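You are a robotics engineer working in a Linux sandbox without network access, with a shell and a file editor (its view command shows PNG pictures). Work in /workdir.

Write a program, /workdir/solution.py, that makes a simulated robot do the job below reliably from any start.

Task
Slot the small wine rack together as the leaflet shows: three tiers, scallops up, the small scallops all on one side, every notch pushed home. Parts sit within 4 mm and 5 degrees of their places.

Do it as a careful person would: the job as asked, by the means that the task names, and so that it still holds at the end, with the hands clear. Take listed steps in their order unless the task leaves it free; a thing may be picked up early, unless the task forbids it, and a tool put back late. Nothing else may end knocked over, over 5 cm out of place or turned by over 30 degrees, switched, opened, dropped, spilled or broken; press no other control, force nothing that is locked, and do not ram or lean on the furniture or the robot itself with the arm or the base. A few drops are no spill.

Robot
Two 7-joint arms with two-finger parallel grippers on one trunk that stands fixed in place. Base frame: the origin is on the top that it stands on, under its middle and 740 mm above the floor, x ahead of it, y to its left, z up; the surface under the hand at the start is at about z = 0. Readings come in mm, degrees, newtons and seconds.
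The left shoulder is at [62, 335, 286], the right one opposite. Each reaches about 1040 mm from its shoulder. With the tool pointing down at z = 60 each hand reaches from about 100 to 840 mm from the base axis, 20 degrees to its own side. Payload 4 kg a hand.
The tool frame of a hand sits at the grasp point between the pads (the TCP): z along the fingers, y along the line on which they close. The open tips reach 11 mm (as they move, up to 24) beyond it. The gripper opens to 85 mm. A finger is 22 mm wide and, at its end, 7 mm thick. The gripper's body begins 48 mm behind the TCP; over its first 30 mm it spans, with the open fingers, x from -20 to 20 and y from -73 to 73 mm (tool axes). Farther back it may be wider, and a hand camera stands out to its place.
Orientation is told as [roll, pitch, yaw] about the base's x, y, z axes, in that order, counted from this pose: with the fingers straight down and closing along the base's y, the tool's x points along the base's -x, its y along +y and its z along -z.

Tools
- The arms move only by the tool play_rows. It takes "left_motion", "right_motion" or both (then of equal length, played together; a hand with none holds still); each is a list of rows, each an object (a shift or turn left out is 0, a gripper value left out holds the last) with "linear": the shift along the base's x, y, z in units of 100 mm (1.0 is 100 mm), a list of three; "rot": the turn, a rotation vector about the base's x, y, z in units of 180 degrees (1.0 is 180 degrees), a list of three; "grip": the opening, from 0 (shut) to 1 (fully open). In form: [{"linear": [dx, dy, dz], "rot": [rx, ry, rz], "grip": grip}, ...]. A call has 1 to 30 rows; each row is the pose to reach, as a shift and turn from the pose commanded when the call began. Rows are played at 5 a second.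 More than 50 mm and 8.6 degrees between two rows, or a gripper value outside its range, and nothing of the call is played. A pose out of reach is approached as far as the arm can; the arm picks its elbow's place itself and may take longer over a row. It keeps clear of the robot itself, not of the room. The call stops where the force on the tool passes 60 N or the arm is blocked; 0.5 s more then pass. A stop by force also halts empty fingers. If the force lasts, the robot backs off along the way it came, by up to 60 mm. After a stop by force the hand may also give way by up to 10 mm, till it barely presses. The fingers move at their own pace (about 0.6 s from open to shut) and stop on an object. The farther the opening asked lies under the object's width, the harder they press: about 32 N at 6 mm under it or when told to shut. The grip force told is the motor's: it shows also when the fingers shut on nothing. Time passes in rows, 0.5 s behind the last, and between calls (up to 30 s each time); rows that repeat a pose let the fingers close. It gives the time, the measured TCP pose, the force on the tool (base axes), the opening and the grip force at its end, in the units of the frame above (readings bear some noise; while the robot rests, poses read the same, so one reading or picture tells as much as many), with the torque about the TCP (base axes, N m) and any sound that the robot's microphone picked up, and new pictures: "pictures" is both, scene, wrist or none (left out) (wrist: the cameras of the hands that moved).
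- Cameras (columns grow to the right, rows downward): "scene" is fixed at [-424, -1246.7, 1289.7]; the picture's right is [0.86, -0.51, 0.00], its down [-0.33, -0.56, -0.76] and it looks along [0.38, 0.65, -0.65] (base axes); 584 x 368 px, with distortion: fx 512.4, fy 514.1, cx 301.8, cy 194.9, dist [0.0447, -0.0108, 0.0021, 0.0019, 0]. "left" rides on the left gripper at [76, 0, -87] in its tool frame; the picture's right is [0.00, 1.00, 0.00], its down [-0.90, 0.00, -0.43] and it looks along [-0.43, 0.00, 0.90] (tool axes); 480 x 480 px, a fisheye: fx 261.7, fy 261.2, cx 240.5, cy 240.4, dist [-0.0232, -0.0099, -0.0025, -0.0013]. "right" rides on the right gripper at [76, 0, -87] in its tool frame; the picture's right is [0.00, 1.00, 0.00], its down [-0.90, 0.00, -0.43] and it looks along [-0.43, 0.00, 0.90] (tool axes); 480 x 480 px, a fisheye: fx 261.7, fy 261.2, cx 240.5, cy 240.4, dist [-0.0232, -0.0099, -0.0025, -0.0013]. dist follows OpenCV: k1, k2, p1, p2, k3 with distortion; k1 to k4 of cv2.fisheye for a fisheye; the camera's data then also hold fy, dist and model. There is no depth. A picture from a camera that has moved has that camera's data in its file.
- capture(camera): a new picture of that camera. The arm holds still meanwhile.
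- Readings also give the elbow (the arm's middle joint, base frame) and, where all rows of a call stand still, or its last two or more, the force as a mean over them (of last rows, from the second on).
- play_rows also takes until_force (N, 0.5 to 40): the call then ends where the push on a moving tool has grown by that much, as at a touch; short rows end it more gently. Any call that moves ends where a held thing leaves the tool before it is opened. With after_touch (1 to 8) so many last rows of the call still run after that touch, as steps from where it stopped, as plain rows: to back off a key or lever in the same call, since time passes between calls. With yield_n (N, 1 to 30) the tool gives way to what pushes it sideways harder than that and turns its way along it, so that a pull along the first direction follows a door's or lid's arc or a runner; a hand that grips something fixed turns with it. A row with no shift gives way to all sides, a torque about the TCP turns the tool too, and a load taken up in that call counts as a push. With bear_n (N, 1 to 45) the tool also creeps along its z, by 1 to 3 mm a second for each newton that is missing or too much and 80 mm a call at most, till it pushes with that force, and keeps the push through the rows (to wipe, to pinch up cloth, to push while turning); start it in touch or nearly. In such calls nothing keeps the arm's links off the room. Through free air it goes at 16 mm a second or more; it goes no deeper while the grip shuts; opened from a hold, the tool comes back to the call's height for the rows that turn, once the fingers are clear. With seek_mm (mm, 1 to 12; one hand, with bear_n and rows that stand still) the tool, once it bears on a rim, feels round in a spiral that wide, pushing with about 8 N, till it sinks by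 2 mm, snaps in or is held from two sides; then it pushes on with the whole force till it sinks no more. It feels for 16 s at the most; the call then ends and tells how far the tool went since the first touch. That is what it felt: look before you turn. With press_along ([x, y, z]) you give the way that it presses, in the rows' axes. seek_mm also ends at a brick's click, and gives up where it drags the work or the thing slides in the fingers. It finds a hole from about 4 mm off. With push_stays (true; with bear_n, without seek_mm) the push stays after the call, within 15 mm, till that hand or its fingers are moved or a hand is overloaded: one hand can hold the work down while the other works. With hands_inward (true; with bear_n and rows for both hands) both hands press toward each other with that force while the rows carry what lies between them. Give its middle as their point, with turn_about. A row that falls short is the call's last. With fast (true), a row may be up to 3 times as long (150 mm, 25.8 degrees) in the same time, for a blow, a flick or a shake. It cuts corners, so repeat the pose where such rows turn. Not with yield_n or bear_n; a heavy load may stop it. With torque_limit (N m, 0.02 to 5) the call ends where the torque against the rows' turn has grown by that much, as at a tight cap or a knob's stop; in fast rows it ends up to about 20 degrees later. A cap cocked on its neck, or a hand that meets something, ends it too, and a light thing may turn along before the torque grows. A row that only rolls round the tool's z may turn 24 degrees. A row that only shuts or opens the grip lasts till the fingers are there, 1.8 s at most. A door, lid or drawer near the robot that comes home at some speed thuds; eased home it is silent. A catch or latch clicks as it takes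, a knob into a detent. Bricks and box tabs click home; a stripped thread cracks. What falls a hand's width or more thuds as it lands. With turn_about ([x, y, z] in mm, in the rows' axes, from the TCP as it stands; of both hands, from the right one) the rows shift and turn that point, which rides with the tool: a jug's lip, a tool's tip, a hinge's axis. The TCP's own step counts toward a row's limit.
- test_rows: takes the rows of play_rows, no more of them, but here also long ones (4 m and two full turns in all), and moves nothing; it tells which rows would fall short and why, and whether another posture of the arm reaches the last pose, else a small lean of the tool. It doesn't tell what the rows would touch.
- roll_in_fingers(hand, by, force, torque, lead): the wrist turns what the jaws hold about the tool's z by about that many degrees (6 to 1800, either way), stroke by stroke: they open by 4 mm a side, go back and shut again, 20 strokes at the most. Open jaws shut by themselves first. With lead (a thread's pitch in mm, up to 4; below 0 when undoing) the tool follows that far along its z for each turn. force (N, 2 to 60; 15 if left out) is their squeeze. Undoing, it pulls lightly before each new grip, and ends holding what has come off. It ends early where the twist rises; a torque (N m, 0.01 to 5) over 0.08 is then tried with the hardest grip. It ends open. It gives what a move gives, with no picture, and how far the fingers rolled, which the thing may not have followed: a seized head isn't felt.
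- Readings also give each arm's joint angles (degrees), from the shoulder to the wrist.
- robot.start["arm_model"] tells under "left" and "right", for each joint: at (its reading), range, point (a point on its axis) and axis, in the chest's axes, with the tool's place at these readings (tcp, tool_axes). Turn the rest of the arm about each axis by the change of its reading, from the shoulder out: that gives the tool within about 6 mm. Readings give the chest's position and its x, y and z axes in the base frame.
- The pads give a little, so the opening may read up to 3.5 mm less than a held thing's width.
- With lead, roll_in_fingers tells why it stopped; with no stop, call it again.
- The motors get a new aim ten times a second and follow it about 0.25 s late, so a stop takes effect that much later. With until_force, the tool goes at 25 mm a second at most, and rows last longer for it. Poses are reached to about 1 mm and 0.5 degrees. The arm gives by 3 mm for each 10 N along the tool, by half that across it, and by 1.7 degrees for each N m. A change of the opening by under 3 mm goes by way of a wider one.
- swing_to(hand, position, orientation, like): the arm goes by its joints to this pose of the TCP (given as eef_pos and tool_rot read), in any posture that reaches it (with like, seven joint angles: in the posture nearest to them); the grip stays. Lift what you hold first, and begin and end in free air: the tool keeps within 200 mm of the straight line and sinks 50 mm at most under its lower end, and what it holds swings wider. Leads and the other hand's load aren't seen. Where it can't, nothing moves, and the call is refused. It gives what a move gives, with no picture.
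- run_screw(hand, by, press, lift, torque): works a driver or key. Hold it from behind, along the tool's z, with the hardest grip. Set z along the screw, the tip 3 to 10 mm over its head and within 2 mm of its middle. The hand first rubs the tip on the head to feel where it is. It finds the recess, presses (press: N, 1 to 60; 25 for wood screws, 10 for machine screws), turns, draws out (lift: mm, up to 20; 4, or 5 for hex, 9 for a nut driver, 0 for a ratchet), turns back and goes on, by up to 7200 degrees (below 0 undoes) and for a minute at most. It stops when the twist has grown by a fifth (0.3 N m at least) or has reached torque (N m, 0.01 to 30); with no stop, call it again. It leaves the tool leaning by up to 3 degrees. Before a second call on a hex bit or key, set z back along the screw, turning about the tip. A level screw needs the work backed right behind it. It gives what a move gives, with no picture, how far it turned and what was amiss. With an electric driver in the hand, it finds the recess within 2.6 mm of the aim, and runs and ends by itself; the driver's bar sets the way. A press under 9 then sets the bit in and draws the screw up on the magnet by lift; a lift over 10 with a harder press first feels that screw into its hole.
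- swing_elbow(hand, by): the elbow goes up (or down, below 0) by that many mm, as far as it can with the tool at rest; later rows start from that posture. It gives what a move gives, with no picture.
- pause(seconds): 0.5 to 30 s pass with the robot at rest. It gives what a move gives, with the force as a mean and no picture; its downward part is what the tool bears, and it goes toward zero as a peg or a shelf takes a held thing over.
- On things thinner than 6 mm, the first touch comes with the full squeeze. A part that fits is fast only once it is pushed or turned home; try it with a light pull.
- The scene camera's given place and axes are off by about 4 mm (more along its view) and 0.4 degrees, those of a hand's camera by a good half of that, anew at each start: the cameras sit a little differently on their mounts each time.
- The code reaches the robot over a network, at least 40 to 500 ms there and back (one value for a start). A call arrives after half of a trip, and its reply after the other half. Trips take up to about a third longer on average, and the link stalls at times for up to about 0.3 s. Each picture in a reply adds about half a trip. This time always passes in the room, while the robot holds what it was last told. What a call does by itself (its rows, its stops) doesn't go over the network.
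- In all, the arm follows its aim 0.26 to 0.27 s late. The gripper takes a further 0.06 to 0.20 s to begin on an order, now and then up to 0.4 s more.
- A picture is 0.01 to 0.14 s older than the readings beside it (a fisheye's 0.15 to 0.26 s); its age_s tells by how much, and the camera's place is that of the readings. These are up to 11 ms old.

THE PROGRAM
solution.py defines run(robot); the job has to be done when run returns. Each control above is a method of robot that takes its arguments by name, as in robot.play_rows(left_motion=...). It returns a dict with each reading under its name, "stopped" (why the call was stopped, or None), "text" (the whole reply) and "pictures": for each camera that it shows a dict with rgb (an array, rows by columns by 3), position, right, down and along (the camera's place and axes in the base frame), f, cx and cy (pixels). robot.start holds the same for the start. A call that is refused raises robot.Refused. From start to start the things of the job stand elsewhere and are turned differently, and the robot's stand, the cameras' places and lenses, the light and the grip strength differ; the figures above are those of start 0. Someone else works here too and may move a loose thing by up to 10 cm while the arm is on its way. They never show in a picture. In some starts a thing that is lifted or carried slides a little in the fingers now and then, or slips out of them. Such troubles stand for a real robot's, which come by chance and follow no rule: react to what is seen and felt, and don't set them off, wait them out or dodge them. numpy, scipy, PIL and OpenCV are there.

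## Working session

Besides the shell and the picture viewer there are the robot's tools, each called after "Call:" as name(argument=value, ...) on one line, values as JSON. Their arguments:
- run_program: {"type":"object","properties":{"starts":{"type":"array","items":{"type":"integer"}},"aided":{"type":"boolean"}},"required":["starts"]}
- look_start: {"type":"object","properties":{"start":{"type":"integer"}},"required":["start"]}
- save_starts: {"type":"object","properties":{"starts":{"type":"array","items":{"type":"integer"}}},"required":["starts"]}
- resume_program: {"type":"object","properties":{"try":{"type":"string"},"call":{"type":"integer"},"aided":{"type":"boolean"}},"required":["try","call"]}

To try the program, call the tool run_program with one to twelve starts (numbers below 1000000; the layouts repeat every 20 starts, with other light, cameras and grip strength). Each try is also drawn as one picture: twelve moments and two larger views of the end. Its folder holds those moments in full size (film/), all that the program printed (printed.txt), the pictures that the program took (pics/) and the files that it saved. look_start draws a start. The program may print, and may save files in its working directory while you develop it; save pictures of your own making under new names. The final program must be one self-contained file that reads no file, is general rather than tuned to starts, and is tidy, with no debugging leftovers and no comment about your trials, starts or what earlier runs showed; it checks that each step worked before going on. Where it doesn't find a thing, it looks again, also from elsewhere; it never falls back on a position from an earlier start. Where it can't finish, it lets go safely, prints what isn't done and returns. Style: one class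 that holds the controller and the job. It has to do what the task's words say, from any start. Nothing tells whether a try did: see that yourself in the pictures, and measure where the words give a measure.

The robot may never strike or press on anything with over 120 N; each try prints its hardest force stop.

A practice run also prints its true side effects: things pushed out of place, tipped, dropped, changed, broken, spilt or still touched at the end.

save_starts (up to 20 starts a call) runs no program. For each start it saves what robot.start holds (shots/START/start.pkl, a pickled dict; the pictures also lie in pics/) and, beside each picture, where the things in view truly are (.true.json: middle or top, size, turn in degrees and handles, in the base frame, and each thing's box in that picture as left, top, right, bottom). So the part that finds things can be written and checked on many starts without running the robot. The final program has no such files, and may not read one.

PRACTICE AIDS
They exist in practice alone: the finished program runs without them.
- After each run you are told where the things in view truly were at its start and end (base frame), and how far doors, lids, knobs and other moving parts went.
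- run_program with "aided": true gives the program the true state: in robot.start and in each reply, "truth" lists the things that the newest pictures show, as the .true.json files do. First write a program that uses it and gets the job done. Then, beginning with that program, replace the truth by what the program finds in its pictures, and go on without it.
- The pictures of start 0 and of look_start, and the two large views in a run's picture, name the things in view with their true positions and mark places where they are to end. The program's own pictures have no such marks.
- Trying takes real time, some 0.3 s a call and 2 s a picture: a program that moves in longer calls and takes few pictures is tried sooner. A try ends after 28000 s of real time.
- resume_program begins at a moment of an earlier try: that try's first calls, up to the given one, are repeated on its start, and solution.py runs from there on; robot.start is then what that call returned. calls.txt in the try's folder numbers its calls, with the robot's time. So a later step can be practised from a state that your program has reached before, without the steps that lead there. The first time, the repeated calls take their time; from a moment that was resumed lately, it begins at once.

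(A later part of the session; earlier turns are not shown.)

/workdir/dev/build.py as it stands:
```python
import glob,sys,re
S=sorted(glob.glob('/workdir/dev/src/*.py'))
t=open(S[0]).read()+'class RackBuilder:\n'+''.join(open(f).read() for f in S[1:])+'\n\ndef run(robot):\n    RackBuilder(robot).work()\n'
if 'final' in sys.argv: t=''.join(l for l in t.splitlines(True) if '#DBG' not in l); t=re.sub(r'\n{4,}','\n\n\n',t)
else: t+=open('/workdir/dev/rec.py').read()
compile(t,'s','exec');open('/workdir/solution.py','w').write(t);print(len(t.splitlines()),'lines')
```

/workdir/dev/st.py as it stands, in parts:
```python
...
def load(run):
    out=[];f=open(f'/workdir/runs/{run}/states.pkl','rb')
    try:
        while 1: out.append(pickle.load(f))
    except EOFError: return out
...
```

```bash
cd /workdir/dev; cat src/40_plan.py
```

```text
    # ------------------------------------------------------------------ planning

    @staticmethod
    def make_slots():
        """The twelve places in the rack, in the leaflet's order, in a frame with x along the rails."""
        slots = []
        for tier, (kinds, level) in enumerate(zip(TIERS, LEVELS)):
            for kind, side in zip(kinds, (1, -1)):
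                out = side * (BOARDS["side" if tier % 2 else "neck"][0] / 2 - NOTCH_INSET)
                pose = upright(0, out, 0, level) if tier % 2 else upright(out, 0, 90, level)
                slots.append(Record(kind=kind, tier=tier, local=pose, part=None))
        return slots

    def loose(self):
        return [part for part in self.parts if not part.held and part.slot is None]

    def make_holds(self, kind):
        """Ways to grip a standing board from above, best first: (cost, the tool's pose in the board's frame)."""
        shape, holds = self.shapes[kind], []
        for offset in (0, 22, -22, 44, -44):
            top = np.flatnonzero(shape.raster[:, int((shape.length / 2 + offset) * 4)]).max() / 4
            for z in {max(top + rise, 29.0) for rise in (-10, 0, 6)}:
                for tilt in (0, 15, -15, 30, -30):
                    cost = (tilt / 15) ** 2 + (offset / 22) ** 2 + (z - top + 10) / 10
                    holds.append((cost, tool_pose(offset, 0, z + abs(tilt) / 15, -180, tilt)))
        return sorted(holds, key=lambda hold: hold[0])

    def make_ear_holds(self, kind):
        """Ways to grip a board by an ear, with one finger in the notch and one on the end: for want of better.

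        The tool leans outward from the board's face, so that it needn't lie level once the board is turned upright.
        A side swings far in such a grip: unless the camera looks at its face, the hold is a blind one."""
        length, height, notched_below, _ = BOARDS[kind]
        holds = []
        for end, edge, lean in corners((-1, 1), (1, -1) if notched_below else (1,), (10, 20, 30, 40, 60, 85)):
            cos, sin = np.cos(np.radians(lean)), np.sin(np.radians(lean))
            back = np.array([0, cos, edge * sin])
            tip = np.array([end * (length - EAR) / 2, min(2 - THICK / 2 + FINGER_WIDTH / 2 * sin, THICK * cos),
                            height / 2 + edge * (height / 2 - NOTCH_DEPTH + 0.5 + FINGER_WIDTH / 2 * cos)])
            for closing in np.array([(1.0, 0, 0), (-1.0, 0, 0)]):
                axes = np.c_[np.cross(back, closing), closing, -back]
                cost = BLIND_COST if kind == "side" and axes[2, 0] * edge > 0 else 12
                holds.append((cost + min(abs(lean - 30) / 15, 1.5), frame(axes, tip + self.finger_tip(EAR) * back)))
        return holds

    def holds_for(self, part, targets):
        """The holds that suit the way a board is turned; odd ones serve only to park it, blind ones to lay it down."""
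        holds = [] if fallen(part.pose) else list(self.holds[part.kind])
        if all(slot is None for *_, slot in targets):
            laying = all(fallen(pose) for _, pose, _ in targets)
            holds += [(cost, hold) for cost, hold in self.ear_holds[part.kind] if laying or cost < BLIND_COST]
            if part.pose[2, 2] < -0.95:
                flip = self.flip(part.kind)
                holds += [(14 + cost, flip @ hold) for cost, hold in self.holds[part.kind] if lean_of(hold) < 1]
        return sorted(holds, key=lambda hold: hold[0])

    def burden(self, part):
        """The boards that seem to rest on this one."""
        column, hull = self.part_column(part.kind, part.pose), apply(part.pose, self.shapes[part.kind].hull)
        others = [(other, apply(other.pose, self.shapes[other.kind].hull)) for other in self.loose()]
        return [other for other, points in others if not standing(other.pose)
                and points[:, 2].mean() > hull[:, 2].mean() and self.gaps(points, column)[0].min() < 0]

    def surroundings(self, hand, part):
        """All that a hand has to keep clear of while it deals with this part; the loose parts come first."""
        loose = [other for other in self.loose() if other is not part]
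        seated = [other for other in self.parts if other.slot is not None and other is not part]
        columns = [self.part_column(other.kind, other.pose) for other in loose + seated]
        return Record(loose=loose, seated=slice(len(loose), len(columns)),
                      columns=np.array(columns + self.fixtures() + self.other_arm(hand)))

    def rate(self, hand, pose, hold, around, load=None):
        """The cost of having the hand on a board at this pose, and the loose parts that would have to go first.

        With a load, that kind of board is brought there, and needs room too."""
        tool = pose @ hold
        cost, slanted = max(self.strain(hand, tool), self.strain(hand, raised(tool, 75))), lean_of(tool) > SLANT
        if slanted and cost < np.inf:
            cost += self.strain(hand, levelled(tool, 75))
        if cost == np.inf:
            return cost, []
        ways = [tool, levelled(tool)] if slanted and load else [tool]
        if not plain(hold):
            ways.append(tool @ frame(origin=(0, 0, -APPROACH)))
        points = np.vstack([apply(way, self.hand_points) for way in ways])
        if points[:, 2].min() < 1:
            return np.inf, []
        room = self.clearance(points, around.columns) - 8 * slanted
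        if load:
            room_for_board = self.clearance(apply(pose, self.shapes[load].hull), around.columns) - 6
            if not fallen(pose):
                room_for_board[around.seated] = TALL
            room = np.minimum(room - 2, room_for_board)
        if room[len(around.loose):].min() < 2.5:
            return np.inf, []
        blockers = [part for part, gap in zip(around.loose, room) if gap < 2.5]
        return cost + 20 * len(blockers) + 0.35 * max(10 - room[room >= 2.5].min(), 0), blockers

    def best_move(self, part, targets, limit=np.inf):
        """The cheapest way to bring a part to one of these targets (cost, pose, slot), if any is under the limit."""
        best, burden, holds = None, self.burden(part), self.holds_for(part, targets)
        for hand in HANDS:
            around = self.surroundings(hand, part)
            for hold_cost, hold in holds:
                if hold_cost >= limit:
                    break
                for source in both_ways(part.pose):
                    pick_cost, in_the_way = self.rate(hand, source, hold, around)
                    pick_cost += 20 * len(burden)
                    pick_cost += 3 * sum(used == hand and np.abs(untwist(inverse(grip) @ source @ hold)).max() < 4
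                                         for used, grip in self.failed_grips) ** 2
                    for target_cost, pose, slot in targets:
                        if hold_cost + pick_cost + target_cost >= limit:
                            continue
                        for target in both_ways(pose):
                            winding = self.winding(hand, source @ hold), self.winding(hand, target @ hold)
                            turning = abs(np.subtract(*winding[0]) - np.subtract(*winding[1]))
                            cost = hold_cost + pick_cost + target_cost + turning / 150
                            if cost < limit:
                                place_cost, blockers = self.rate(hand, target, hold, around, part.kind)
                                if cost + place_cost < limit:
                                    limit = cost + place_cost
                                    best = Record(cost=limit, hand=hand, part=part, hold=hold, source=source,
                                                  target=target, slot=slot, blockers=burden + in_the_way + blockers)
        return best

    def slot_targets(self, part, slots):
        """The slots that suit a part: near parts are taken first, and go to the far side first."""
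        near = np.linalg.norm((part.pose - self.site)[:2, 3]) / 60
        return [(near - np.linalg.norm((part.pose - self.site @ slot.local)[:2, 3]) / 300, self.site @ slot.local, slot)
                for slot in slots if slot.kind == part.kind]

    def site_column(self):
        half = np.array([BOARDS["neck"][0], BOARDS["side"][0], 0]) / 2
        return self.column(self.site, -half, half)

    @staticmethod
    def spread_over(places, points):
        """Level points, once for each place (x, y, yaw)."""
        turned = (points[:, 0] + 1j * points[:, 1]) * np.exp(1j * np.radians(places[:, 2:]))
        xs, ys = turned.real + places[:, :1], turned.imag + places[:, 1:2]
        return np.stack(np.broadcast_arrays(xs, ys, points[:, 2]), axis=-1)

    def choose_site(self):
        """Where to build: within reach of the hands that fetch the parts, with the fewest parts in the way."""
        places = corners(np.arange(240, 400, 10), np.arange(-240, 280, 10), np.arange(-75, 91, 15))
        costs = np.abs(places[:, 1] - np.clip(self.table_left - TABLE_WIDTH / 2, -60, 60)) / 150
        costs += np.abs(places[:, 0] - 310) / 80 + np.abs(np.sin(np.radians(2 * places[:, 2]))) / 2
        half = np.array([BOARDS["neck"][0], BOARDS["side"][0]]) / 2
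        turns = np.radians(places[:, 2])
        columns = np.c_[places[:, :2], np.cos(turns), np.sin(turns), np.tile([*half, 0, 0], (len(places), 1))]
        grips = np.array([slot.local[:3, 3] + (0, 0, self.shapes[slot.kind].height) for slot in self.slots])
        wrists = self.spread_over(places, grips) + (0, 0, WRIST_TO_TCP)
        serves = {hand: (np.linalg.norm(wrists - at, axis=2) > 265)
                  & (np.linalg.norm(wrists + (0, 0, 75) - at, axis=2) < 700) for hand, at in SHOULDERS.items()}
        costs[~(serves["left"] | serves["right"]).all(axis=1)] = np.inf
        for part in self.loose():
            suited = [slot.kind == part.kind for slot in self.slots]
            direct = sum(serves[hand][:, suited].mean(axis=1) for hand, at in SHOULDERS.items()
                         if 120 < np.linalg.norm(part.pose[:2, 3] - at[:2]) < 680)
            costs += 10 * (1 - np.minimum(direct, 1))
            if part.kind != "foot":
                gap = self.gaps(apply(part.pose, self.shapes[part.kind].hull[::4]), columns)[0]
                spare = gap.min(axis=1) - (35 if part.kind == "side" else 12)
                costs += np.where(spare < 0, 10, np.maximum(35 - spare, 0) / 12)
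        best = np.inf, None
        for index in np.argsort(costs):
            if costs[index] >= best[0]:
                break
            site, cost = upright(*places[index]), costs[index]
            around = Record(loose=[], seated=slice(0), columns=np.array(self.fixtures()))
            for slot in self.slots:
                if cost < best[0]:
                    cost += min(self.rate(hand, pose, self.holds[slot.kind][0][1], around, slot.kind)[0]
                                for hand in HANDS for pose in both_ways(site @ slot.local)) / 2
            if cost < best[0]:
                best = cost, site
        if best[1] is None:
            raise RuntimeError("there is no place for the rack")
        self.site = best[1]
        self.site_cost = best[0]  #DBG

    def free_spots(self, part, needed):
        """Places where a part could wait, clear of all things and of the needed columns, as targets with their costs.

        A standing part has to leave its place.  A fallen one may be put on the rack's site for want of room,
        and had better not be carried across the rack, since it can only be held by an ear."""
        places = corners(np.arange(160, self.table_front(), 20), self.table_left - np.arange(40, TABLE_WIDTH - 30, 20),
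                         (0, 45, 90, 135))
        points = self.spread_over(places, corners(np.linspace(-0.5, 0.5, 13) * BOARDS[part.kind][0], (0,), (0,)))

        def room(column):
            return self.gaps(points.reshape(-1, 3), column)[0].reshape(len(places), -1).min(axis=1)

        beyond_table = self.column(np.eye(4), (-900, -2000, 0), (1900, self.table_left - TABLE_WIDTH, 0))
        spares = [room(column) - 60 for column in self.fixtures() + [beyond_table]]
        spares += [room(column) - 30 for column in needed]
        for other in self.parts:
            if other is not part and not other.held:
                wanted = 80 if (other.kind == "side") != (part.kind == "side") else 50
                spares.append(room(self.part_column(other.kind, other.pose)) - wanted)
        spares.append(np.maximum(room(self.site_column()) - 100, -100 if standing(part.pose) else -17))
        spare, distance = np.min(spares, axis=0), np.linalg.norm(places[:, :2] - part.pose[:2, 3], axis=1)
        costs = distance / 200 + np.maximum(-spare, 0) / 5
        if fallen(part.pose) and any(slot.part for slot in self.slots):
            span = self.site[1, 3] - 100, self.site[1, 3] + 100
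            costs += np.abs(np.clip(places[:, 1], *span) - np.clip(part.pose[1, 3], *span)) / 20
        usable = (spare > -18) & (distance >= 60 * standing(part.pose))
        return [(costs[index], upright(*places[index]), None) for index in np.argsort(costs) if usable[index]]

    def can_serve(self, hand, kind, pose):
        """Whether this hand could take a board that stands here, or bring it here, if no other were in the way."""
        around = Record(loose=[], seated=slice(0), columns=np.array(self.fixtures()))
        return any(self.rate(hand, way, self.holds[kind][0][1], around)[0] < np.inf for way in both_ways(pose))

    def open_slots(self, kinds):
        """The empty slots for these kinds in the lowest tier that has any."""
        slots = [slot for slot in self.slots if slot.kind in kinds and slot.part is None]
        return [slot for slot in slots if slot.tier == slots[0].tier]

    def beds(self, part, spots):
        """Places to lay a fallen board flat, as targets; best are those from which it could be stood on a spot.

        One that stands upside down can also be tipped so far that it falls flat."""
        holds = [hold for cost, hold in self.ear_holds[part.kind] if cost < BLIND_COST and hold[1, 2] < -0.7]
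        ways, grips, beds = [way for _, pose, _ in spots for way in both_ways(pose)], [], []
        for hand in HANDS:
            around = self.surroundings(hand, part)
            grips += [(hand, hold, around) for hold in holds
                      if any(self.rate(hand, way, hold, around, part.kind)[0] < 10 for way in ways)]
        flat = apply(part.pose, self.shapes[part.kind].hull)[:, 2].max() < THICK + 1
        for cost, pose, _ in spots:
            for bed in (self.laid(part.kind, way) for way in both_ways(pose)):
                if any(self.rate(hand, bed, hold, around)[0] < 2 for hand, hold, around in grips):
                    beds.append((cost + 5, bed, None))
                elif not flat:
                    beds.append((cost + 12, bed, None))
        if part.pose[2, 2] < -0.95:
            tipped = frame(turn("x", 50), (0, 0, 18)) @ self.flip(part.kind)
            beds += [(cost + 16, way @ tipped, None) for cost, pose, _ in spots for way in both_ways(pose)]
        return sorted(beds, key=lambda bed: bed[0])

    def parking_move(self, part, needed):
        """The best way to stand a part aside where it can be fetched from later.

        A fallen board that can't be stood up from where it is gets laid where it can."""
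        spots, down = [], fallen(part.pose)
        homes = [self.site @ slot.local for slot in self.open_slots([part.kind])]
        hands = [hand for hand in HANDS if any(self.can_serve(hand, part.kind, home) for home in homes)]
        for cost, pose, _ in self.free_spots(part, needed):
            distinct = all(np.linalg.norm((pose - other)[:2, 3]) > (55 if down else 90)
                           or (down and pose[:2, 0] @ other[:2, 0] < 0.9) for _, other, _ in spots)
            if distinct and any(self.can_serve(hand, part.kind, pose) for hand in hands):
                spots.append((cost, pose, None))
                if len(spots) == 12 and not down:
                    break
        best = self.best_move(part, spots)
        if down and (best is None or best.blockers):
            best = self.best_move(part, self.beds(part, spots), best.cost if best else np.inf) or best
        return best

    def room_for(self, move):
        """The columns that the hand and its board fill at both ends of a move."""
        low, high = (-58, -69, -200), (100, 69, 24)
        return [self.part_column(move.part.kind, move.target)] + [
            self.column(pose @ move.hold, low, high) for pose in (move.source, move.target)]

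    def clearing_move(self, parts, needed=()):
        """A move that takes aside the first of these parts that can go, or else one that is in their way."""
        queue = [(part, list(needed)) for part in parts]
        for part, needed in queue:
            aside = self.parking_move(part, needed)
            if aside and not aside.blockers:
                return aside
            queue += [(other, needed + self.room_for(aside)) for other in (aside.blockers if aside else [])
                      if all(other is not queued for queued, _ in queue)]
        return None

    def walled_in(self, move):
        """A loose part that the hands could no longer take once this move is done."""
        column = self.part_column(move.part.kind, move.target)
        for part in self.loose():
            if part is not move.part and standing(part.pose) and self.gaps(part.pose[None, :3, 3], column)[0] < 150:
                costs = []
                for hand in HANDS:
                    around = self.surroundings(hand, part)
                    around.columns = np.vstack([around.columns, column])
                    costs += [self.rate(hand, way, hold, around)[0]
                              for _, hold in self.holds[part.kind][:9] for way in both_ways(part.pose)]
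                if min(costs) == np.inf:
                    return part
        return None

    def next_move(self):
        """A fallen board onto its edge, the next one of the leaflet's order into its slot, or one out of the way."""
        move = self.clearing_move(part for part in self.loose() if not standing(part.pose))
        if move:
            return move
        slots = self.open_slots(BOARDS)
        parts = [part for part in self.loose() if self.slot_targets(part, slots)]
        if not parts:
            raise RuntimeError(f"a {slots[0].kind} board can't be found")
        for part in sorted(parts, key=lambda part: np.linalg.norm((part.pose - self.site)[:2, 3])):
            move = self.best_move(part, self.slot_targets(part, slots), move.cost if move else np.inf) or move
        if move:
            waiting = move.blockers or [part for part in [self.walled_in(move)] if part]
            if not waiting:
                return move
        move = self.clearing_move(waiting + [move.part], self.room_for(move)) if move else self.clearing_move(parts)
        if move is None:
            raise RuntimeError("a board is out of reach or hemmed in")
        return move
```

```bash
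cd /workdir; ls runs/030_start90; grep -n -i "stop" runs/030_start90/calls.txt | cut -c1-260 | tail -20; echo; cat runs/030_start90/printed.txt | tail; echo; cat runs/029_start90/debug.txt | cut -c1-200 | head -60
```

```text
calls.txt
debug.txt
film
film.png
log.pkl
pics
printed.txt
solution.py
states.pkl

The rack is complete.

  slot 4 True [0.4 0.9 0.4] 0.58 1.0
  slot 4 False [0.8 2.5 9.1] 0.07 0.36
  flip? bottle 0.783 -0.216
  flip? neck 0.835 -0.18
  fill side 0.91 26 [ 208.2 -446.1   11. ] [-0.9 -0.4  0. ] [-0.4  0.9 -0. ]
  fill side 0.43 60 [ 209.5 -458.9   42.8] [-0.9 -0.4  0. ] [ 0.3 -0.6 -0.7]
  lying? side 0.815 1938 1.0 [ 0.4 -3.5  0.3 -1.7 -0.2 -0.3]
  lying? side 0.78 1916 1.0 [-0.1  0.5 -0.3 -1.7  0.2  0.3]
  lying? side 0.237 1726 0.91 [-2.9  3.2 -1.8  2.3 -0.9  1.6]
  lying? side 0.241 1771 0.91 [-4.3  0.7  2.1  2.2  0.8 -1.7]
FALLEN side [ 207.9 -445.9    9. ] [-0.  1. -0.] 0.82
survey 418.1 12 [('b', 330, 340), ('n', 357, 419), ('s', 227, -493)] 0.78
MOVE 418.1 side right [ 227.3 -492.9] -> [ 220.  -552.8    9. ] 180 PARK hold [-95.3  19.4 -11.1] 30 30 25.2
  pick 439.0 [ 0.5 -0.  -0.6  0.  -0.  -0. ] 0.84 surprise 0
  corners 1.0 0.8333333333333334
  RIGHT 447.8 [-0.4 -2.   2.7  1.4  0.2 -0.9] 0.68 w 15.1 [-22.4  34.1  28.  109.1 -25.5  72.3  -2.7]
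  SET [ 1.5 -1.   0.4  0.7  0.4 -0.5] [-0.4, -0.3, -1.5] stopped in row 20 (right hand): the force on the tool changed by as much as was asked; the commanded pose now lies on the row's line, as far al
  slot 4 True [0.5 1.  0.5] 0.59 1.0
  slot 4 False [0.7 3.1 2.7] 0.06 0.26
  flip? bottle 0.783 -0.222
  flip? neck 0.815 -0.173
  fill side 0.93 15 [ 217.1 -502.4   10.3] [-1.  0.  0.] [ 0.  1. -0.]
  fill side 0.55 56 [ 217.3 -510.9   41.2] [-1.  0. -0.] [-0.   0.7  0.7]
  fill side 0.45 60 [ 217.1 -487.5   49.2] [-1. -0. -0.] [ 0.   0.6 -0.8]
  lying? side 0.815 1747 1.0 [-2.3 -3.   0.9 -2.   0.2 -0.5]
  lying? side 0.799 1674 1.0 [-2.  -0.5 -0.7 -2.  -0.2  0.5]
  lying? side 0.233 1416 0.93 [-2.7  1.3  3.3 -0.6 -0.6  0.2]
  lying? side 0.251 1327 0.93 [-3.6 -2.4 -2.9 -0.7  0.5 -0.2]
  lying? side 0.33 1445 0.86 [-3.6 -7.7  9.4 -0.   1.5  2.8]
  lying? side 0.309 1473 0.86 [-0.9  7.8 -9.5 -0.  -1.6 -2.9]
FALLEN side [ 219.2 -501.7    9. ] [-0.  1. -0.] 0.82
survey 490.7 12 [('b', 330, 341), ('n', 357, 419), ('s', 219, -552)] 0.78
MOVE 490.7 side left [ 219.3 -552.5] -> [240. 258.   0.] 180 PARK hold [-95.3  18.6 115.1] 40 50 30.7
  UNWIND 511.2 left [-4.5  8.6 -1.3 93.   0.2 78.4  3. ] [22.1  8.7 30.  93.9 -4.4 78.6  8.4] 0.71
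  UNWOUND 513.6 left [20.7  8.7 28.5 93.8 -4.2 78.6  8.2] None
  pick 520.6 [ 0.8  0.  -0.8 -0.  -0.3  0. ] 0.78 surprise 0
  corners 1.0 0.0
  RIGHT 529.3 [ -1.  -13.1   1.1  -5.5   0.   -2.9] 0.71 w 15.1 [ 55.4  58.7 -24.1  62.7   6.7  24.4  23.4]
  ROUTE fault (36.342009481040165, (-40, 0), -0.5)
  RIGHT 538.5 [-0.9 -9.8  0.  -5.1  0.6 -0.2] 0.72 w 15.1 [-10.1   9.2 -31.  122.7   6.   49.9  65.5]
  STOP 541.4 stopped in row 8 (left hand): the held thing left the tool; the commanded pose is now the measured one
  PUTBACK 541.4 False [335.1 243.6 145.7]
  UNWIND 549.8 right [ 3.9 14.9 37.9 87.1 -9.2 81.1 34.5] [-13.2  13.5  15.   86.5  -3.5  80.5  28.3] 0.61
  UNWOUND 552.2 right [-13.   13.5  15.3  86.6  -3.6  80.4  28.4] None
  slot 4 True [0.6 0.9 0.1] 0.6 1.0
  slot 4 False [0.9 3.1 9.6] 0.06 0.38
  flip? bottle 0.796 -0.244
  flip? neck 0.791 -0.174
  fill side 0.9 29 [258.  278.7  10.8] [ 1.   0.1 -0. ] [ 0.1 -1.  -0. ]
  fill side 0.52 56 [289.2 280.5  10.1] [-1.  -0.1 -0. ] [ 0.1 -1.  -0. ]
  fill side 0.52 57 [253.9 285.7  38.2] [-1.  -0.1 -0. ] [ 0.  -0.8  0.6]
  lying? side 0.822 1448 0.98 [-0.6 -3.5  0.4 -1.8  0.1  1. ]
  lying? side 0.871 1390 0.98 [-0.4  0.2 -0.2 -1.8 -0.1 -1. ]
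  lying? side 0.378 1488 0.84 [-2.1  2.2  0.5  1.2  0.4 -0. ]
  lying? side 0.385 1433 0.83 [-1.5  0.  -0.4  1.2 -0.5  0. ]
  lying? side 0.169 1317 0.93 [-1.9 -0.6  1.9  1.   2.1  0.3]
  lying? side 0.202 1222 0.93 [ 1.6  5.4 -2.5  2.6 -2.   0.1]
FALLEN side [257.5 278.5   9. ] [ 0. -1.  0.] 0.87
survey 577.2 12 [('b', 335, 369), ('n', 358, 421), ('s', 260, 228)] 0.79
MOVE 577.2 side left [260.3 227.7] -> [340.  167.2   9. ] 180 PARK hold [-95.3  18.7  -4.5] 10 10 20.3
```

```bash
cd /workdir; head -5 runs/030_start90/calls.txt | cut -c1-300; grep -n "6[01][0-9]\.[0-9]" runs/030_start90/calls.txt | cut -c1-300 | head -30; python - <<'E'
import pickle
f=open('/workdir/runs/030_start90/log.pkl','rb')
L=[]
try:
    while True: L.append(pickle.load(f))
except EOFError: pass
print(len(L), type(L[0]))
for x in L[:8]:
    print(type(x), (list(x.keys()) if isinstance(x,dict) else [type(y) for y in x]))
E
cat dev/mkfind.py; cat dev/ev.py
```

```text
1 2.4 s swing_elbow
2 3.8 s swing_elbow
3 5.8 s play_rows
4 7.4 s play_rows
5 9.0 s play_rows
300:300 600.7 s play_rows
301:301 601.9 s pause
302:302 602.0 s capture
303:303 602.1 s capture
304:304 604.4 s play_rows
305:305 606.7 s play_rows
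306:306 609.1 s play_rows
307:307 611.0 s play_rows
308:308 614.0 s play_rows
309:309 616.9 s play_rows
310:310 618.0 s pause
1 <class 'list'>
<class 'list'> [<class 'tuple'>, <class 'tuple'>, <class 'tuple'>, <class 'tuple'>, <class 'tuple'>, <class 'tuple'>, <class 'tuple'>, <class 'tuple'>, <class 'tuple'>, <class 'tuple'>, <class 'tuple'>, <class 'tuple'>, <class 'tuple'>, <class 'tuple'>, <class 'tuple'>, <class 'tuple'>, <class 'tuple'>, <class 'tuple'>, <class 'tuple'>, <class 'tuple'>, <class 'tuple'>, <class 'tuple'>, <class 'tuple'>, <class 'tuple'>, <class 'tuple'>, <class 'tuple'>, <class 'tuple'>, <class 'tuple'>, <class 'tuple'>, <class 'tuple'>, <class 'tuple'>, <class 'tuple'>, <class 'tuple'>, <class 'tuple'>, <class 'tuple'>, <class 'tuple'>, <class 'tuple'>, <class 'tuple'>, <class 'tuple'>, <class 'tuple'>, <class 'tuple'>, <class 'tuple'>, <class 'tuple'>, <class 'tuple'>, <class 'tuple'>, <class 'tuple'>, <class 'tuple'>, <class 'tuple'>, <class 'tuple'>, <class 'tuple'>, <class 'tuple'>, <class 'tuple'>, <class 'tuple'>, <class 'tuple'>, <class 'tuple'>, <class 'tuple'>, <class 'tuple'>, <class 'tuple'>, <class 'tuple'>, <class 'tuple'>, <class 'tuple'>, <class 'tuple'>, <class 'tuple'>, <class 'tuple'>, <class 'tuple'>, <class 'tuple'>, <class 'tuple'>, <class 'tuple'>, <class 'tuple'>, <class 'tuple'>, <class 'tuple'>, <class 'tuple'>, <class 'tuple'>, <class 'tuple'>, <class 'tuple'>, <class 'tuple'>, <class 'tuple'>, <class 'tuple'>, <class 'tuple'>, <class 'tuple'>, <class 'tuple'>, <class 'tuple'>, <class 'tuple'>, <class 'tuple'>, <class 'tuple'>, <class 'tuple'>, <class 'tuple'>, <class 'tuple'>, <class 'tuple'>, <class 'tuple'>, <class 'tuple'>, <class 'tuple'>, <class 'tuple'>, <class 'tuple'>, <class 'tuple'>, <class 'tuple'>, <class 'tuple'>,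 <class 'tuple'>, <class 'tuple'>, <class 'tuple'>, <class 'tuple'>, <class 'tuple'>, <class 'tuple'>, <class 'tuple'>, <class 'tuple'>, <class 'tuple'>, <class 'tuple'>, <class 'tuple'>, <class 'tuple'>, <class 'tuple'>, <class 'tuple'>, <class 'tuple'>, <class 'tuple'>, <class 'tuple'>, <class 'tuple'>, <class 'tuple'>, <class 'tuple'>, <class 'tuple'>, <class 'tuple'>, <class 'tuple'>, <class 'tuple'>, <class 'tuple'>, <class 'tuple'>, <class 'tuple'>, <class 'tuple'>, <class 'tuple'>, <class 'tuple'>, <class 'tuple'>, <class 'tuple'>, <class 'tuple'>, <class 'tuple'>, <class 'tuple'>, <class 'tuple'>, <class 'tuple'>, <class 'tuple'>, <class 'tuple'>, <class 'tuple'>, <class 'tuple'>, <class 'tuple'>]
"""mkfind.py RUN:time ...: dev build that, resumed near one of these surveys, takes over that state and surveys anew"""
import sys,subprocess,st,pickle,base64
table={}
for a in sys.argv[1:]:
    run,t=a.split(':');d=min([d for d in st.load(run) if d[0]=='find'],key=lambda d:abs(d[1]-float(t)));table[round(d[1],1)]=d[3]
    print(run,d[1],[l.split()[0] for l in open(f'/workdir/runs/{run}/calls.txt') if f' {d[1]} s' in l])
subprocess.run(['python','/workdir/dev/build.py'])
s=open('/workdir/solution.py').read()
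s=s.replace('        self.survey(self.find_wall())\n',f'''        import pickle,base64;table=pickle.loads(base64.b64decode({base64.b64encode(pickle.dumps(table))!r}))
        vars(self).update(table[min(table,key=lambda t:abs(t-self.state['time']))]);self.survey()
''')
assert 'base64' in s;open('/workdir/solution.py','w').write(s)
import sys,glob,re,os,numpy as np
for d in sorted(glob.glob(f'/workdir/runs/{sys.argv[1]}_*'),key=lambda d:int(d.split('start')[1])):
    f=d+'/debug.txt' if os.path.exists(d+'/debug.txt') else d+'/printed.txt'
    out=[];mv=''
    for l in open(f):
        l=l.rstrip()
        if l.startswith('  ASTRAY') and np.abs(np.array(l[l.index('[')+1:l.index(']')].split(),float)).max()<7: continue
        if l.startswith('MOVE'):
            mv=' '.join(l.split()[1:4])
            if 'PARK' in l: out.append('park')
        elif l.startswith('  held'):
            v=np.array(l[l.index('[')+1:l.index(']')].split(),float)
            if abs(v).max()>2.5: out.append(f'slide({mv}: {v[[0,2,4]]})')
        elif l.startswith('  misfit'):
            v=np.array(l[l.index('[')+1:l.index(']')].split(),float)
            if v[2]>5: out.append(f'stuck({mv})')
        elif l.startswith('  pick'):
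            if int(l.split()[-1])>200 or float(l.split()[-3])<.6: out.append(f'pick?({mv} {l.split()[-3]} {l.split()[-1]})')
        elif l.startswith('  UNWOUND'): out.append('u')
        elif l.startswith('survey'): out.append('S'+l.split()[2])
        elif l.startswith('  STOP'): out.append(f'STOP({mv} {l[7:70]})')
        elif l.split() and l.split()[0] in('RACK','ASTRAY','width','touched','PUTBACK','ROUTE','Not','done','FALLEN','RIGHT') or l.startswith('The'): out.append(l.strip()[:90])
    print(d.split('start')[1],' | '.join(out))
```

View /workdir/runs/030_start90/film.png

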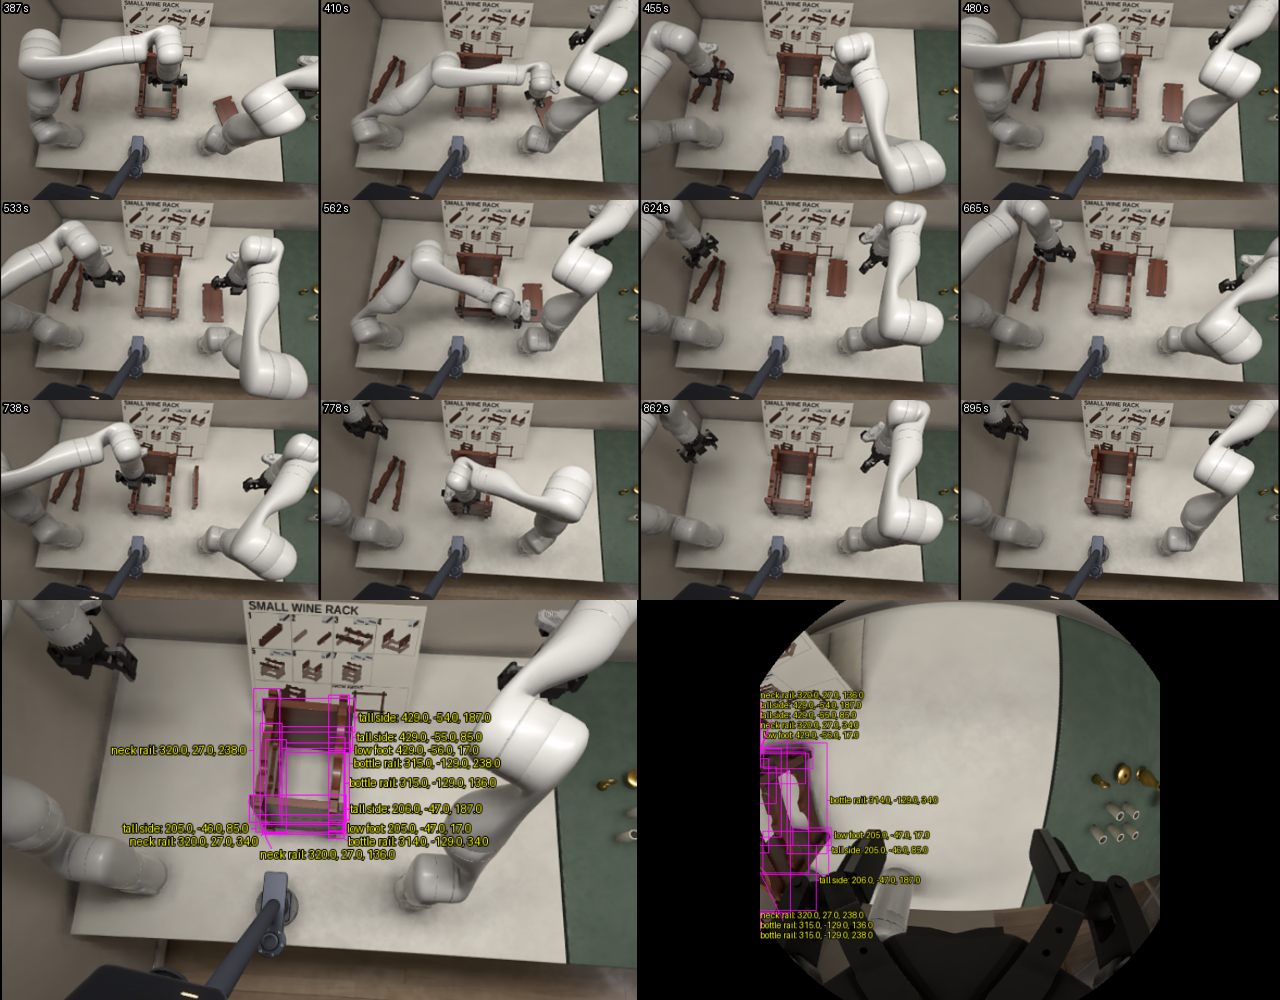

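```bash
cd /workdir; python - <<'E'
import pickle,numpy as np
L=pickle.load(open('/workdir/runs/030_start90/log.pkl','rb'))
print(len(L))
for x in L[:14]:
    name,kw,r=x[0],x[1],x[2]
    print(name,{k:(len(v) if isinstance(v,list) else v) for k,v in kw.items()}, r.get('time'), r.get('stopped'), r.get('left_eef_pos'), r.get('right_eef_pos'), r.get('left_ft_force'))
E
sed -n 270,312p runs/030_start90/calls.txt | tr '\n' ';'; echo; grep -n "STOP\|MOVE\|PUTBACK\|survey\|Not" runs/028_start90/debug.txt | tail -30 | cut -c1-220
```

```text
139
start {} 611.0 None [265.8, -44.0, 283.1] [255.3, -536.1, 317.8] [-0.2, 0.5, -0.8]
play_rows {'left_motion': 7} 614.0 None [359.9, 176.5, 283.9] [255.4, -536.1, 317.5] [0.4, -0.6, -0.6]
play_rows {'left_motion': 8} 616.9 None [442.2, 367.1, 296.8] [255.3, -536.2, 317.5] [0.1, -0.4, 0.1]
pause {'seconds': 0.5} 618.0 None [442.2, 367.1, 296.8] [255.3, -536.2, 317.5] [0.5, 0.0, -1.1]
play_rows {'right_motion': 9} 620.4 None [442.2, 367.1, 296.7] [431.7, -496.9, 330.4] [0.5, 0.0, 0.9]
pause {'seconds': 0.5} 621.5 None [442.2, 367.1, 296.8] [431.7, -497.0, 330.5] [0.6, -0.5, 0.3]
play_rows {'left_motion': 7, 'right_motion': 7} 623.6 None [356.2, 294.5, 295.0] [355.4, -375.5, 317.5] [-0.1, 0.8, 0.6]
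play_rows {'left_motion': 9, 'right_motion': 9, 'pictures': 'wrist'} 626.0 None [279.1, 230.6, 316.4] [279.9, -241.7, 316.8] [0.0, 0.4, 0.5]
play_rows {'left_motion': 6, 'right_motion': 6} 628.1 None [269.6, 278.2, 316.0] [271.1, -193.7, 318.6] [-0.1, -0.1, -0.5]
play_rows {'left_motion': 4, 'right_motion': 4} 629.5 None [260.7, 317.9, 315.9] [260.1, -152.1, 317.2] [0.6, -0.3, 0.2]
play_rows {'left_motion': 6, 'right_motion': 6, 'pictures': 'wrist'} 631.3 None [256.4, 347.9, 316.2] [255.8, -124.5, 318.0] [0.8, 0.0, 0.3]
play_rows {'left_motion': 8, 'right_motion': 8, 'pictures': 'wrist'} 633.6 None [256.4, 230.7, 315.3] [254.8, -244.1, 317.3] [0.1, -0.3, 0.5]
pause {'seconds': 0.5} 634.8 None [256.4, 230.8, 315.4] [254.8, -244.1, 317.2] [-0.6, -0.4, -0.8]
capture {'camera': 'left'} None None None None None
270 533.1 s play_rows;271 535.5 s play_rows;272 537.8 s play_rows;273 539.8 s play_rows;274 554.7 s play_rows;275 559.3 s play_rows;276 561.0 s play_rows;277 562.1 s pause;278 564.5 s play_rows;279 565.7 s play_rows;280 567.2 s play_rows;281 569.4 s play_rows;282 571.7 s play_rows;283 573.9 s play_rows;284 575.9 s play_rows;285 577.3 s play_rows;286 578.9 s play_rows;287 580.9 s play_rows;288 582.6 s play_rows;289 584.0 s play_rows;290 586.2 s swing_to;291 588.8 s play_rows;292 590.6 s play_rows;293 592.0 s play_rows;294 593.1 s pause;295 593.2 s capture;296 593.3 s capture;297 595.2 s play_rows;298 596.6 s play_rows;299 598.4 s play_rows;300 600.7 s play_rows;301 601.9 s pause;302 602.0 s capture;303 602.1 s capture;304 604.4 s play_rows;305 606.7 s play_rows;306 609.1 s play_rows;307 611.0 s play_rows;308 614.0 s play_rows;309 616.9 s play_rows;310 618.0 s pause;311 620.4 s play_rows;312 621.5 s pause;
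13:survey 36.7 12 [('s', 236, -559), ('s', 357, -414), ('s', 274, -361), ('s', 252, -318), ('b', 265, 161), ('n', 394, 285), ('b', 330, 340), ('n', 354, 88), ('b', 320, 235), ('n', 357, 419), ('f', 383, -1), ('f', 234, -
14:MOVE 36.7 foot left [ 234.3 -169.2] -> [198. -80.   0.] -90 slot hold [ 0.  0. 29.] 0 0 2.6
21:MOVE 76.5 foot right [382.9  -1.2] -> [421.8 -79.7   0. ] 90 slot hold [ 0.  0. 29.] 0 0 2.6
28:MOVE 108.8 neck left [354.2  87.7] -> [309.2  -1.2  12. ] 0 slot hold [ 0.   0.  33.2] 0 0 2.6
38:MOVE 138.4 bottle right [264.9 161.2] -> [ 309.6 -158.    12. ] 0 slot hold [ 0.   0.  33.2] 0 0 3.1
48:MOVE 171.0 side right [ 357.1 -414. ] -> [196.8 -79.5  34. ] 90 slot hold [ 0.   0.  91.2] 0 0 5.1
58:MOVE 197.9 side right [ 273.9 -360.7] -> [420.9 -78.2  34. ] -89 slot hold [22.   0.  91.2] 0 0 6.7
68:MOVE 227.7 neck left [394.1 285.1] -> [308.4   0.  114. ] 0 slot hold [ 0.   0.  33.2] 0 0 5.4
81:MOVE 266.9 bottle left [320.  235.1] -> [ 308.5 -157.1  114. ] 0 slot hold [ 0.   0.  33.2] 0 0 3.9
98:MOVE 306.6 side right [ 252.2 -317.6] -> [420.7 -78.4 136. ] 90 slot hold [ 0.   0.  92.2] 15 15 4.7
108:MOVE 342.3 side right [ 236.  -558.6] -> [196.5 -80.7 136. ] 90 slot hold [ 0.   0.  91.2] 0 0 7.1
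113:  STOP 360.8 stopped in row 11 (right hand): the held thing left the tool; the commanded pose is now the measured one
115:  PUTBACK 360.8 False [ 222.3 -409.5  190.8]
130:survey 389.4 12 [('b', 330, 341), ('n', 357, 419), ('s', 227, -493)] 0.78
131:MOVE 389.4 side left [ 227.  -493.1] -> [ 280.  -412.8    9. ] 180 PARK hold [-95.3  18.7 106.1] 10 10 19.8
151:survey 465.8 12 [('b', 330, 340), ('n', 357, 419), ('s', 279, -412)] 0.77
152:MOVE 465.8 side left [ 278.7 -411.7] -> [220. 198.   0.] -45 PARK hold [ 95.3  19.5 109.7] 20 70 17.9
158:  PUTBACK 508.2 False [ 185.3 -300.8  130.6]
173:survey 540.3 12 [('b', 330, 341), ('n', 357, 419), ('s', 285, -411)] 0.79
174:MOVE 540.3 side left [ 284.8 -411.4] -> [220. 198.   0.] -45 PARK hold [ 95.3  19.5 109.7] 20 70 20.9
178:  STOP 575.1 stopped in row 3 (left hand): the force on the tool passed its limit at 60 N (the readings are from after the stop); the commanded pose is now the measured one
180:  PUTBACK 575.1 False [241.  -88.7 163. ]
189:survey 610.5 12 [('s', 510, -42), ('b', 330, 340), ('n', 357, 419)] 0.5
190:Not finished a board is out of reach or hemmed in Traceback (most recent call last):
```

```bash
cd /workdir/dev; python build.py; cp ../solution.py new.py; cat both.sh; sed -n 1,60p kin.py; time bash both.sh kin.py 2>&1 | tail -50 | cut -c1-200
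```

```text
1794 lines
export OMP_NUM_THREADS=1 OPENBLAS_NUM_THREADS=1; (python $1 0 1 2 3 4 5 6 7 8 9 > /tmp/a.txt 2>&1 & python $1 10 11 12 13 14 15 16 17 18 19 > /tmp/b.txt 2>&1; wait); cat /tmp/a.txt /tmp/b.txt
"""Kinematics-only run of the whole job: what the elbows do."""
from off import *
from t20 import fkj,step
from scipy.optimize import least_squares
import sys,time
class Fake:
    class Refused(Exception): pass
    def __init__(s,n):
        s.start=cam.start(n);s.m=s.start['arm_model'];s.q={h:np.array(s.start[h+'_joint angles'],float) for h in HANDS}
        s.cmd={h:fkj(s.m[h],s.q[h])[:2] for h in HANDS};s.t=0;s.worst=(-1e9,);s.tag='';s.j3=0;s.swings=0;s.dev=0;s.w={h:85. for h in HANDS};s.lim=[];s.trace=False
        s.start=dict(s.start,**s.reply())
    def note(s,h,q):
        if h=='left':
            e=fkj(s.m[h],q)[3][3]
            if e[1]>s.worst[0]: s.worst=(e[1],s.tag,np.round(q[:3]))
        s.j3=max(s.j3,abs(q[2]))
        if (np.abs(q)>[175,126,175,145,175,117,175]).any(): s.lim.append((s.tag,h,np.round(q)))
    def reply(s):
        r={'text':'','time':s.t,'stopped':None,'pictures':{}}
        for h in HANDS:
            p,R=s.cmd[h];r[h+'_eef_pos']=p.tolist();r[h+'_tool_rot']=Rotation.from_matrix(R@TOOL_DOWN).as_euler('xyz',degrees=True).tolist()
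            r[h+'_joint angles']=s.q[h].tolist();r[h+'_grip_width']=s.w[h];r[h+'_ft_force']=[0,0,0];r[h+'_elbow']=fkj(s.m[h],s.q[h])[3][3].tolist()
        return r
    def play_rows(s,**kw):
        for h in HANDS:
            if h+'_motion' in kw:
                p0,R0=s.cmd[h]
                for r in kw[h+'_motion']:
                    s.cmd[h]=p0+100*np.array(r['linear']),Rotation.from_rotvec(np.array(r['rot'])*np.pi).as_matrix()@R0
                    s.q[h]=step(s.m[h],s.q[h],*s.cmd[h],n=2);s.note(h,s.q[h])
                if s.trace: print(s.tag,h,np.round(s.cmd[h][0]),np.round(s.q[h]))
                n=len(kw[h+'_motion'])
        s.t+=n/5+.8
        return s.reply()
    def swing_to(s,hand,position,orientation,like):
        h=hand;s.cmd[h]=np.array(position),turn('xyz',orientation)@TOOL_DOWN;q=np.array(like,float)
        for _ in range(6): q=step(s.m[h],q,*s.cmd[h],n=1)
        for f in np.linspace(0,1,12):
            x=s.q[h]+f*(q-s.q[h]);s.note(h,x);s.dev=max(s.dev,np.linalg.norm(fkj(s.m[h],x)[0]-s.cmd[h][0]))
        if s.trace: print(s.tag,'SWING',h,np.round(s.q[h]),np.round(q))
        s.q[h]=q;s.t+=4;s.swings+=1
        return s.reply()
    def swing_elbow(s,hand,by):
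        h=hand;q=s.q[h]
        for _ in range(60):
            _,_,J,p=fkj(s.m[h],q);n=np.linalg.svd(J)[2][-1]*5
            c=[step(s.m[h],q+k*n,*s.cmd[h],n=2) for k in(1,-1)];z=[fkj(s.m[h],x)[3][3,2] for x in c]
            if max(z)-p[3,2]<1.7: break
            q=c[int(np.argmax(z))];s.note(h,q)
        if s.trace: print('ELBOW',h,np.round(s.q[h]),np.round(q))
        s.q[h]=q;return s.reply()
import off
off.debug=lambda *a:print(*a) if 'ROUTE' in a[0] else None
class Kin(Job):
    def look(s,h): return None
    def table_reach(s,view):
        y=s.camera(Record(tool=s.tool('left'),hand='left'))[1,3]+400
        return (s.true_left,True) if s.true_left<y else (y,False)
def simulate(n,trace=False):
    R=Fake(n);R.trace=trace;J=Kin(R);J.true_left=float(open(rundir(n)+'/printed.txt').read().split()[0])
0 541 moves 12 room: survey 128 sweep [ 22. -15.  10.] job 107 m8pick [-18.  29. -13.] j3 61 swings 2 dev 4 lim []
1 689 moves 12 room: survey 252 sweep [-34.  16.  -7.] job 216 m12pick [-21.  41.  29.] j3 50 swings 2 dev 8 lim []
2 545 moves 12 room: survey 116 sweep [ 28. -17.  22.] job 86 m8pick [-21.  36. -10.] j3 43 swings 0 dev 0 lim []
3 700 moves 12 room: survey 236 sweep [-47.  18. -24.] job 177 m12pick [-36.  38.  11.] j3 56 swings 3 dev 8 lim []
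4 694 moves 13 room: survey 284 sweep [-19.  16.  15.] job 127 m13pick [-54.  35.  -3.] j3 68 swings 2 dev 3 lim []
5 690 moves 12 room: survey 223 sweep [-49.  18. -27.] job 183 m12pick [-37.  32.  11.] j3 51 swings 4 dev 6 lim []
6 446 moves 12 room: survey 50 sweep [ 15. -12.  -7.] job 43 m12pick [-9. 26. -6.] j3 52 swings 2 dev 3 lim []
7 491 moves 13 room: survey 54 sweep [ 31. -18.  24.] job 74 m13pick [-12.  30.   7.] j3 58 swings 2 dev 3 lim []
8 540 moves 12 room: survey 122 sweep [ 25. -15.  12.] job 112 m12pick [-15.  31.  15.] j3 81 swings 1 dev 9 lim []
9 590 moves 12 room: survey 74 wall [-42.  31. -73.] job 92 m12pick [-33.  33.   2.] j3 73 swings 1 dev 4 lim []
10 486 moves 12 room: survey 72 sweep [ 22. -16.  14.] job 78 m12pick [-9. 32. 10.] j3 62 swings 3 dev 3 lim []
11 590 moves 13 room: survey 160 sweep [ 28. -17.  24.] job 89 m9pick [-32.  36.  -5.] j3 68 swings 1 dev 0 lim []
12 596 moves 13 room: survey 154 sweep [ 32. -19.  35.] job 134 m13pick [-23.  33.  16.] j3 75 swings 1 dev 8 lim []
13 696 moves 13 room: survey 228 wall [-42.  20. -16.] job 193 m13pick [-29.  40.  24.] j3 58 swings 2 dev 8 lim []
14 799 moves 13 room: survey 354 wall [-33.  19.  -5.] job 207 m13pick [-58.  38.  11.] j3 55 swings 4 dev 11 lim []
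15 595 moves 12 room: survey 164 sweep [ 28. -18.  25.] job 135 m8pick [-22.  34.  10.] j3 52 swings 1 dev 4 lim []
16 798 moves 13 room: survey 363 wall [-33.  16.  -4.] job 256 m13pick [-34.  46.  33.] j3 59 swings 3 dev 11 lim []
17 593 moves 14 room: survey 54 wall [122. -31.  75.] job 142 m1 [-50.  15. -42.] j3 138 swings 3 dev 71 lim []
18 451 moves 12 room: survey 57 sweep [ 14. -12.  -6.] job 43 m2 [-26.  12. -37.] j3 60 swings 2 dev 10 lim []
19 692 moves 12 room: survey 248 sweep [-38.  16. -11.] job 162 m8pick [-44.  32.  22.] j3 56 swings 3 dev 10 lim []
real	1m16.584s
user	2m20.033s
sys	0m1.095s
```

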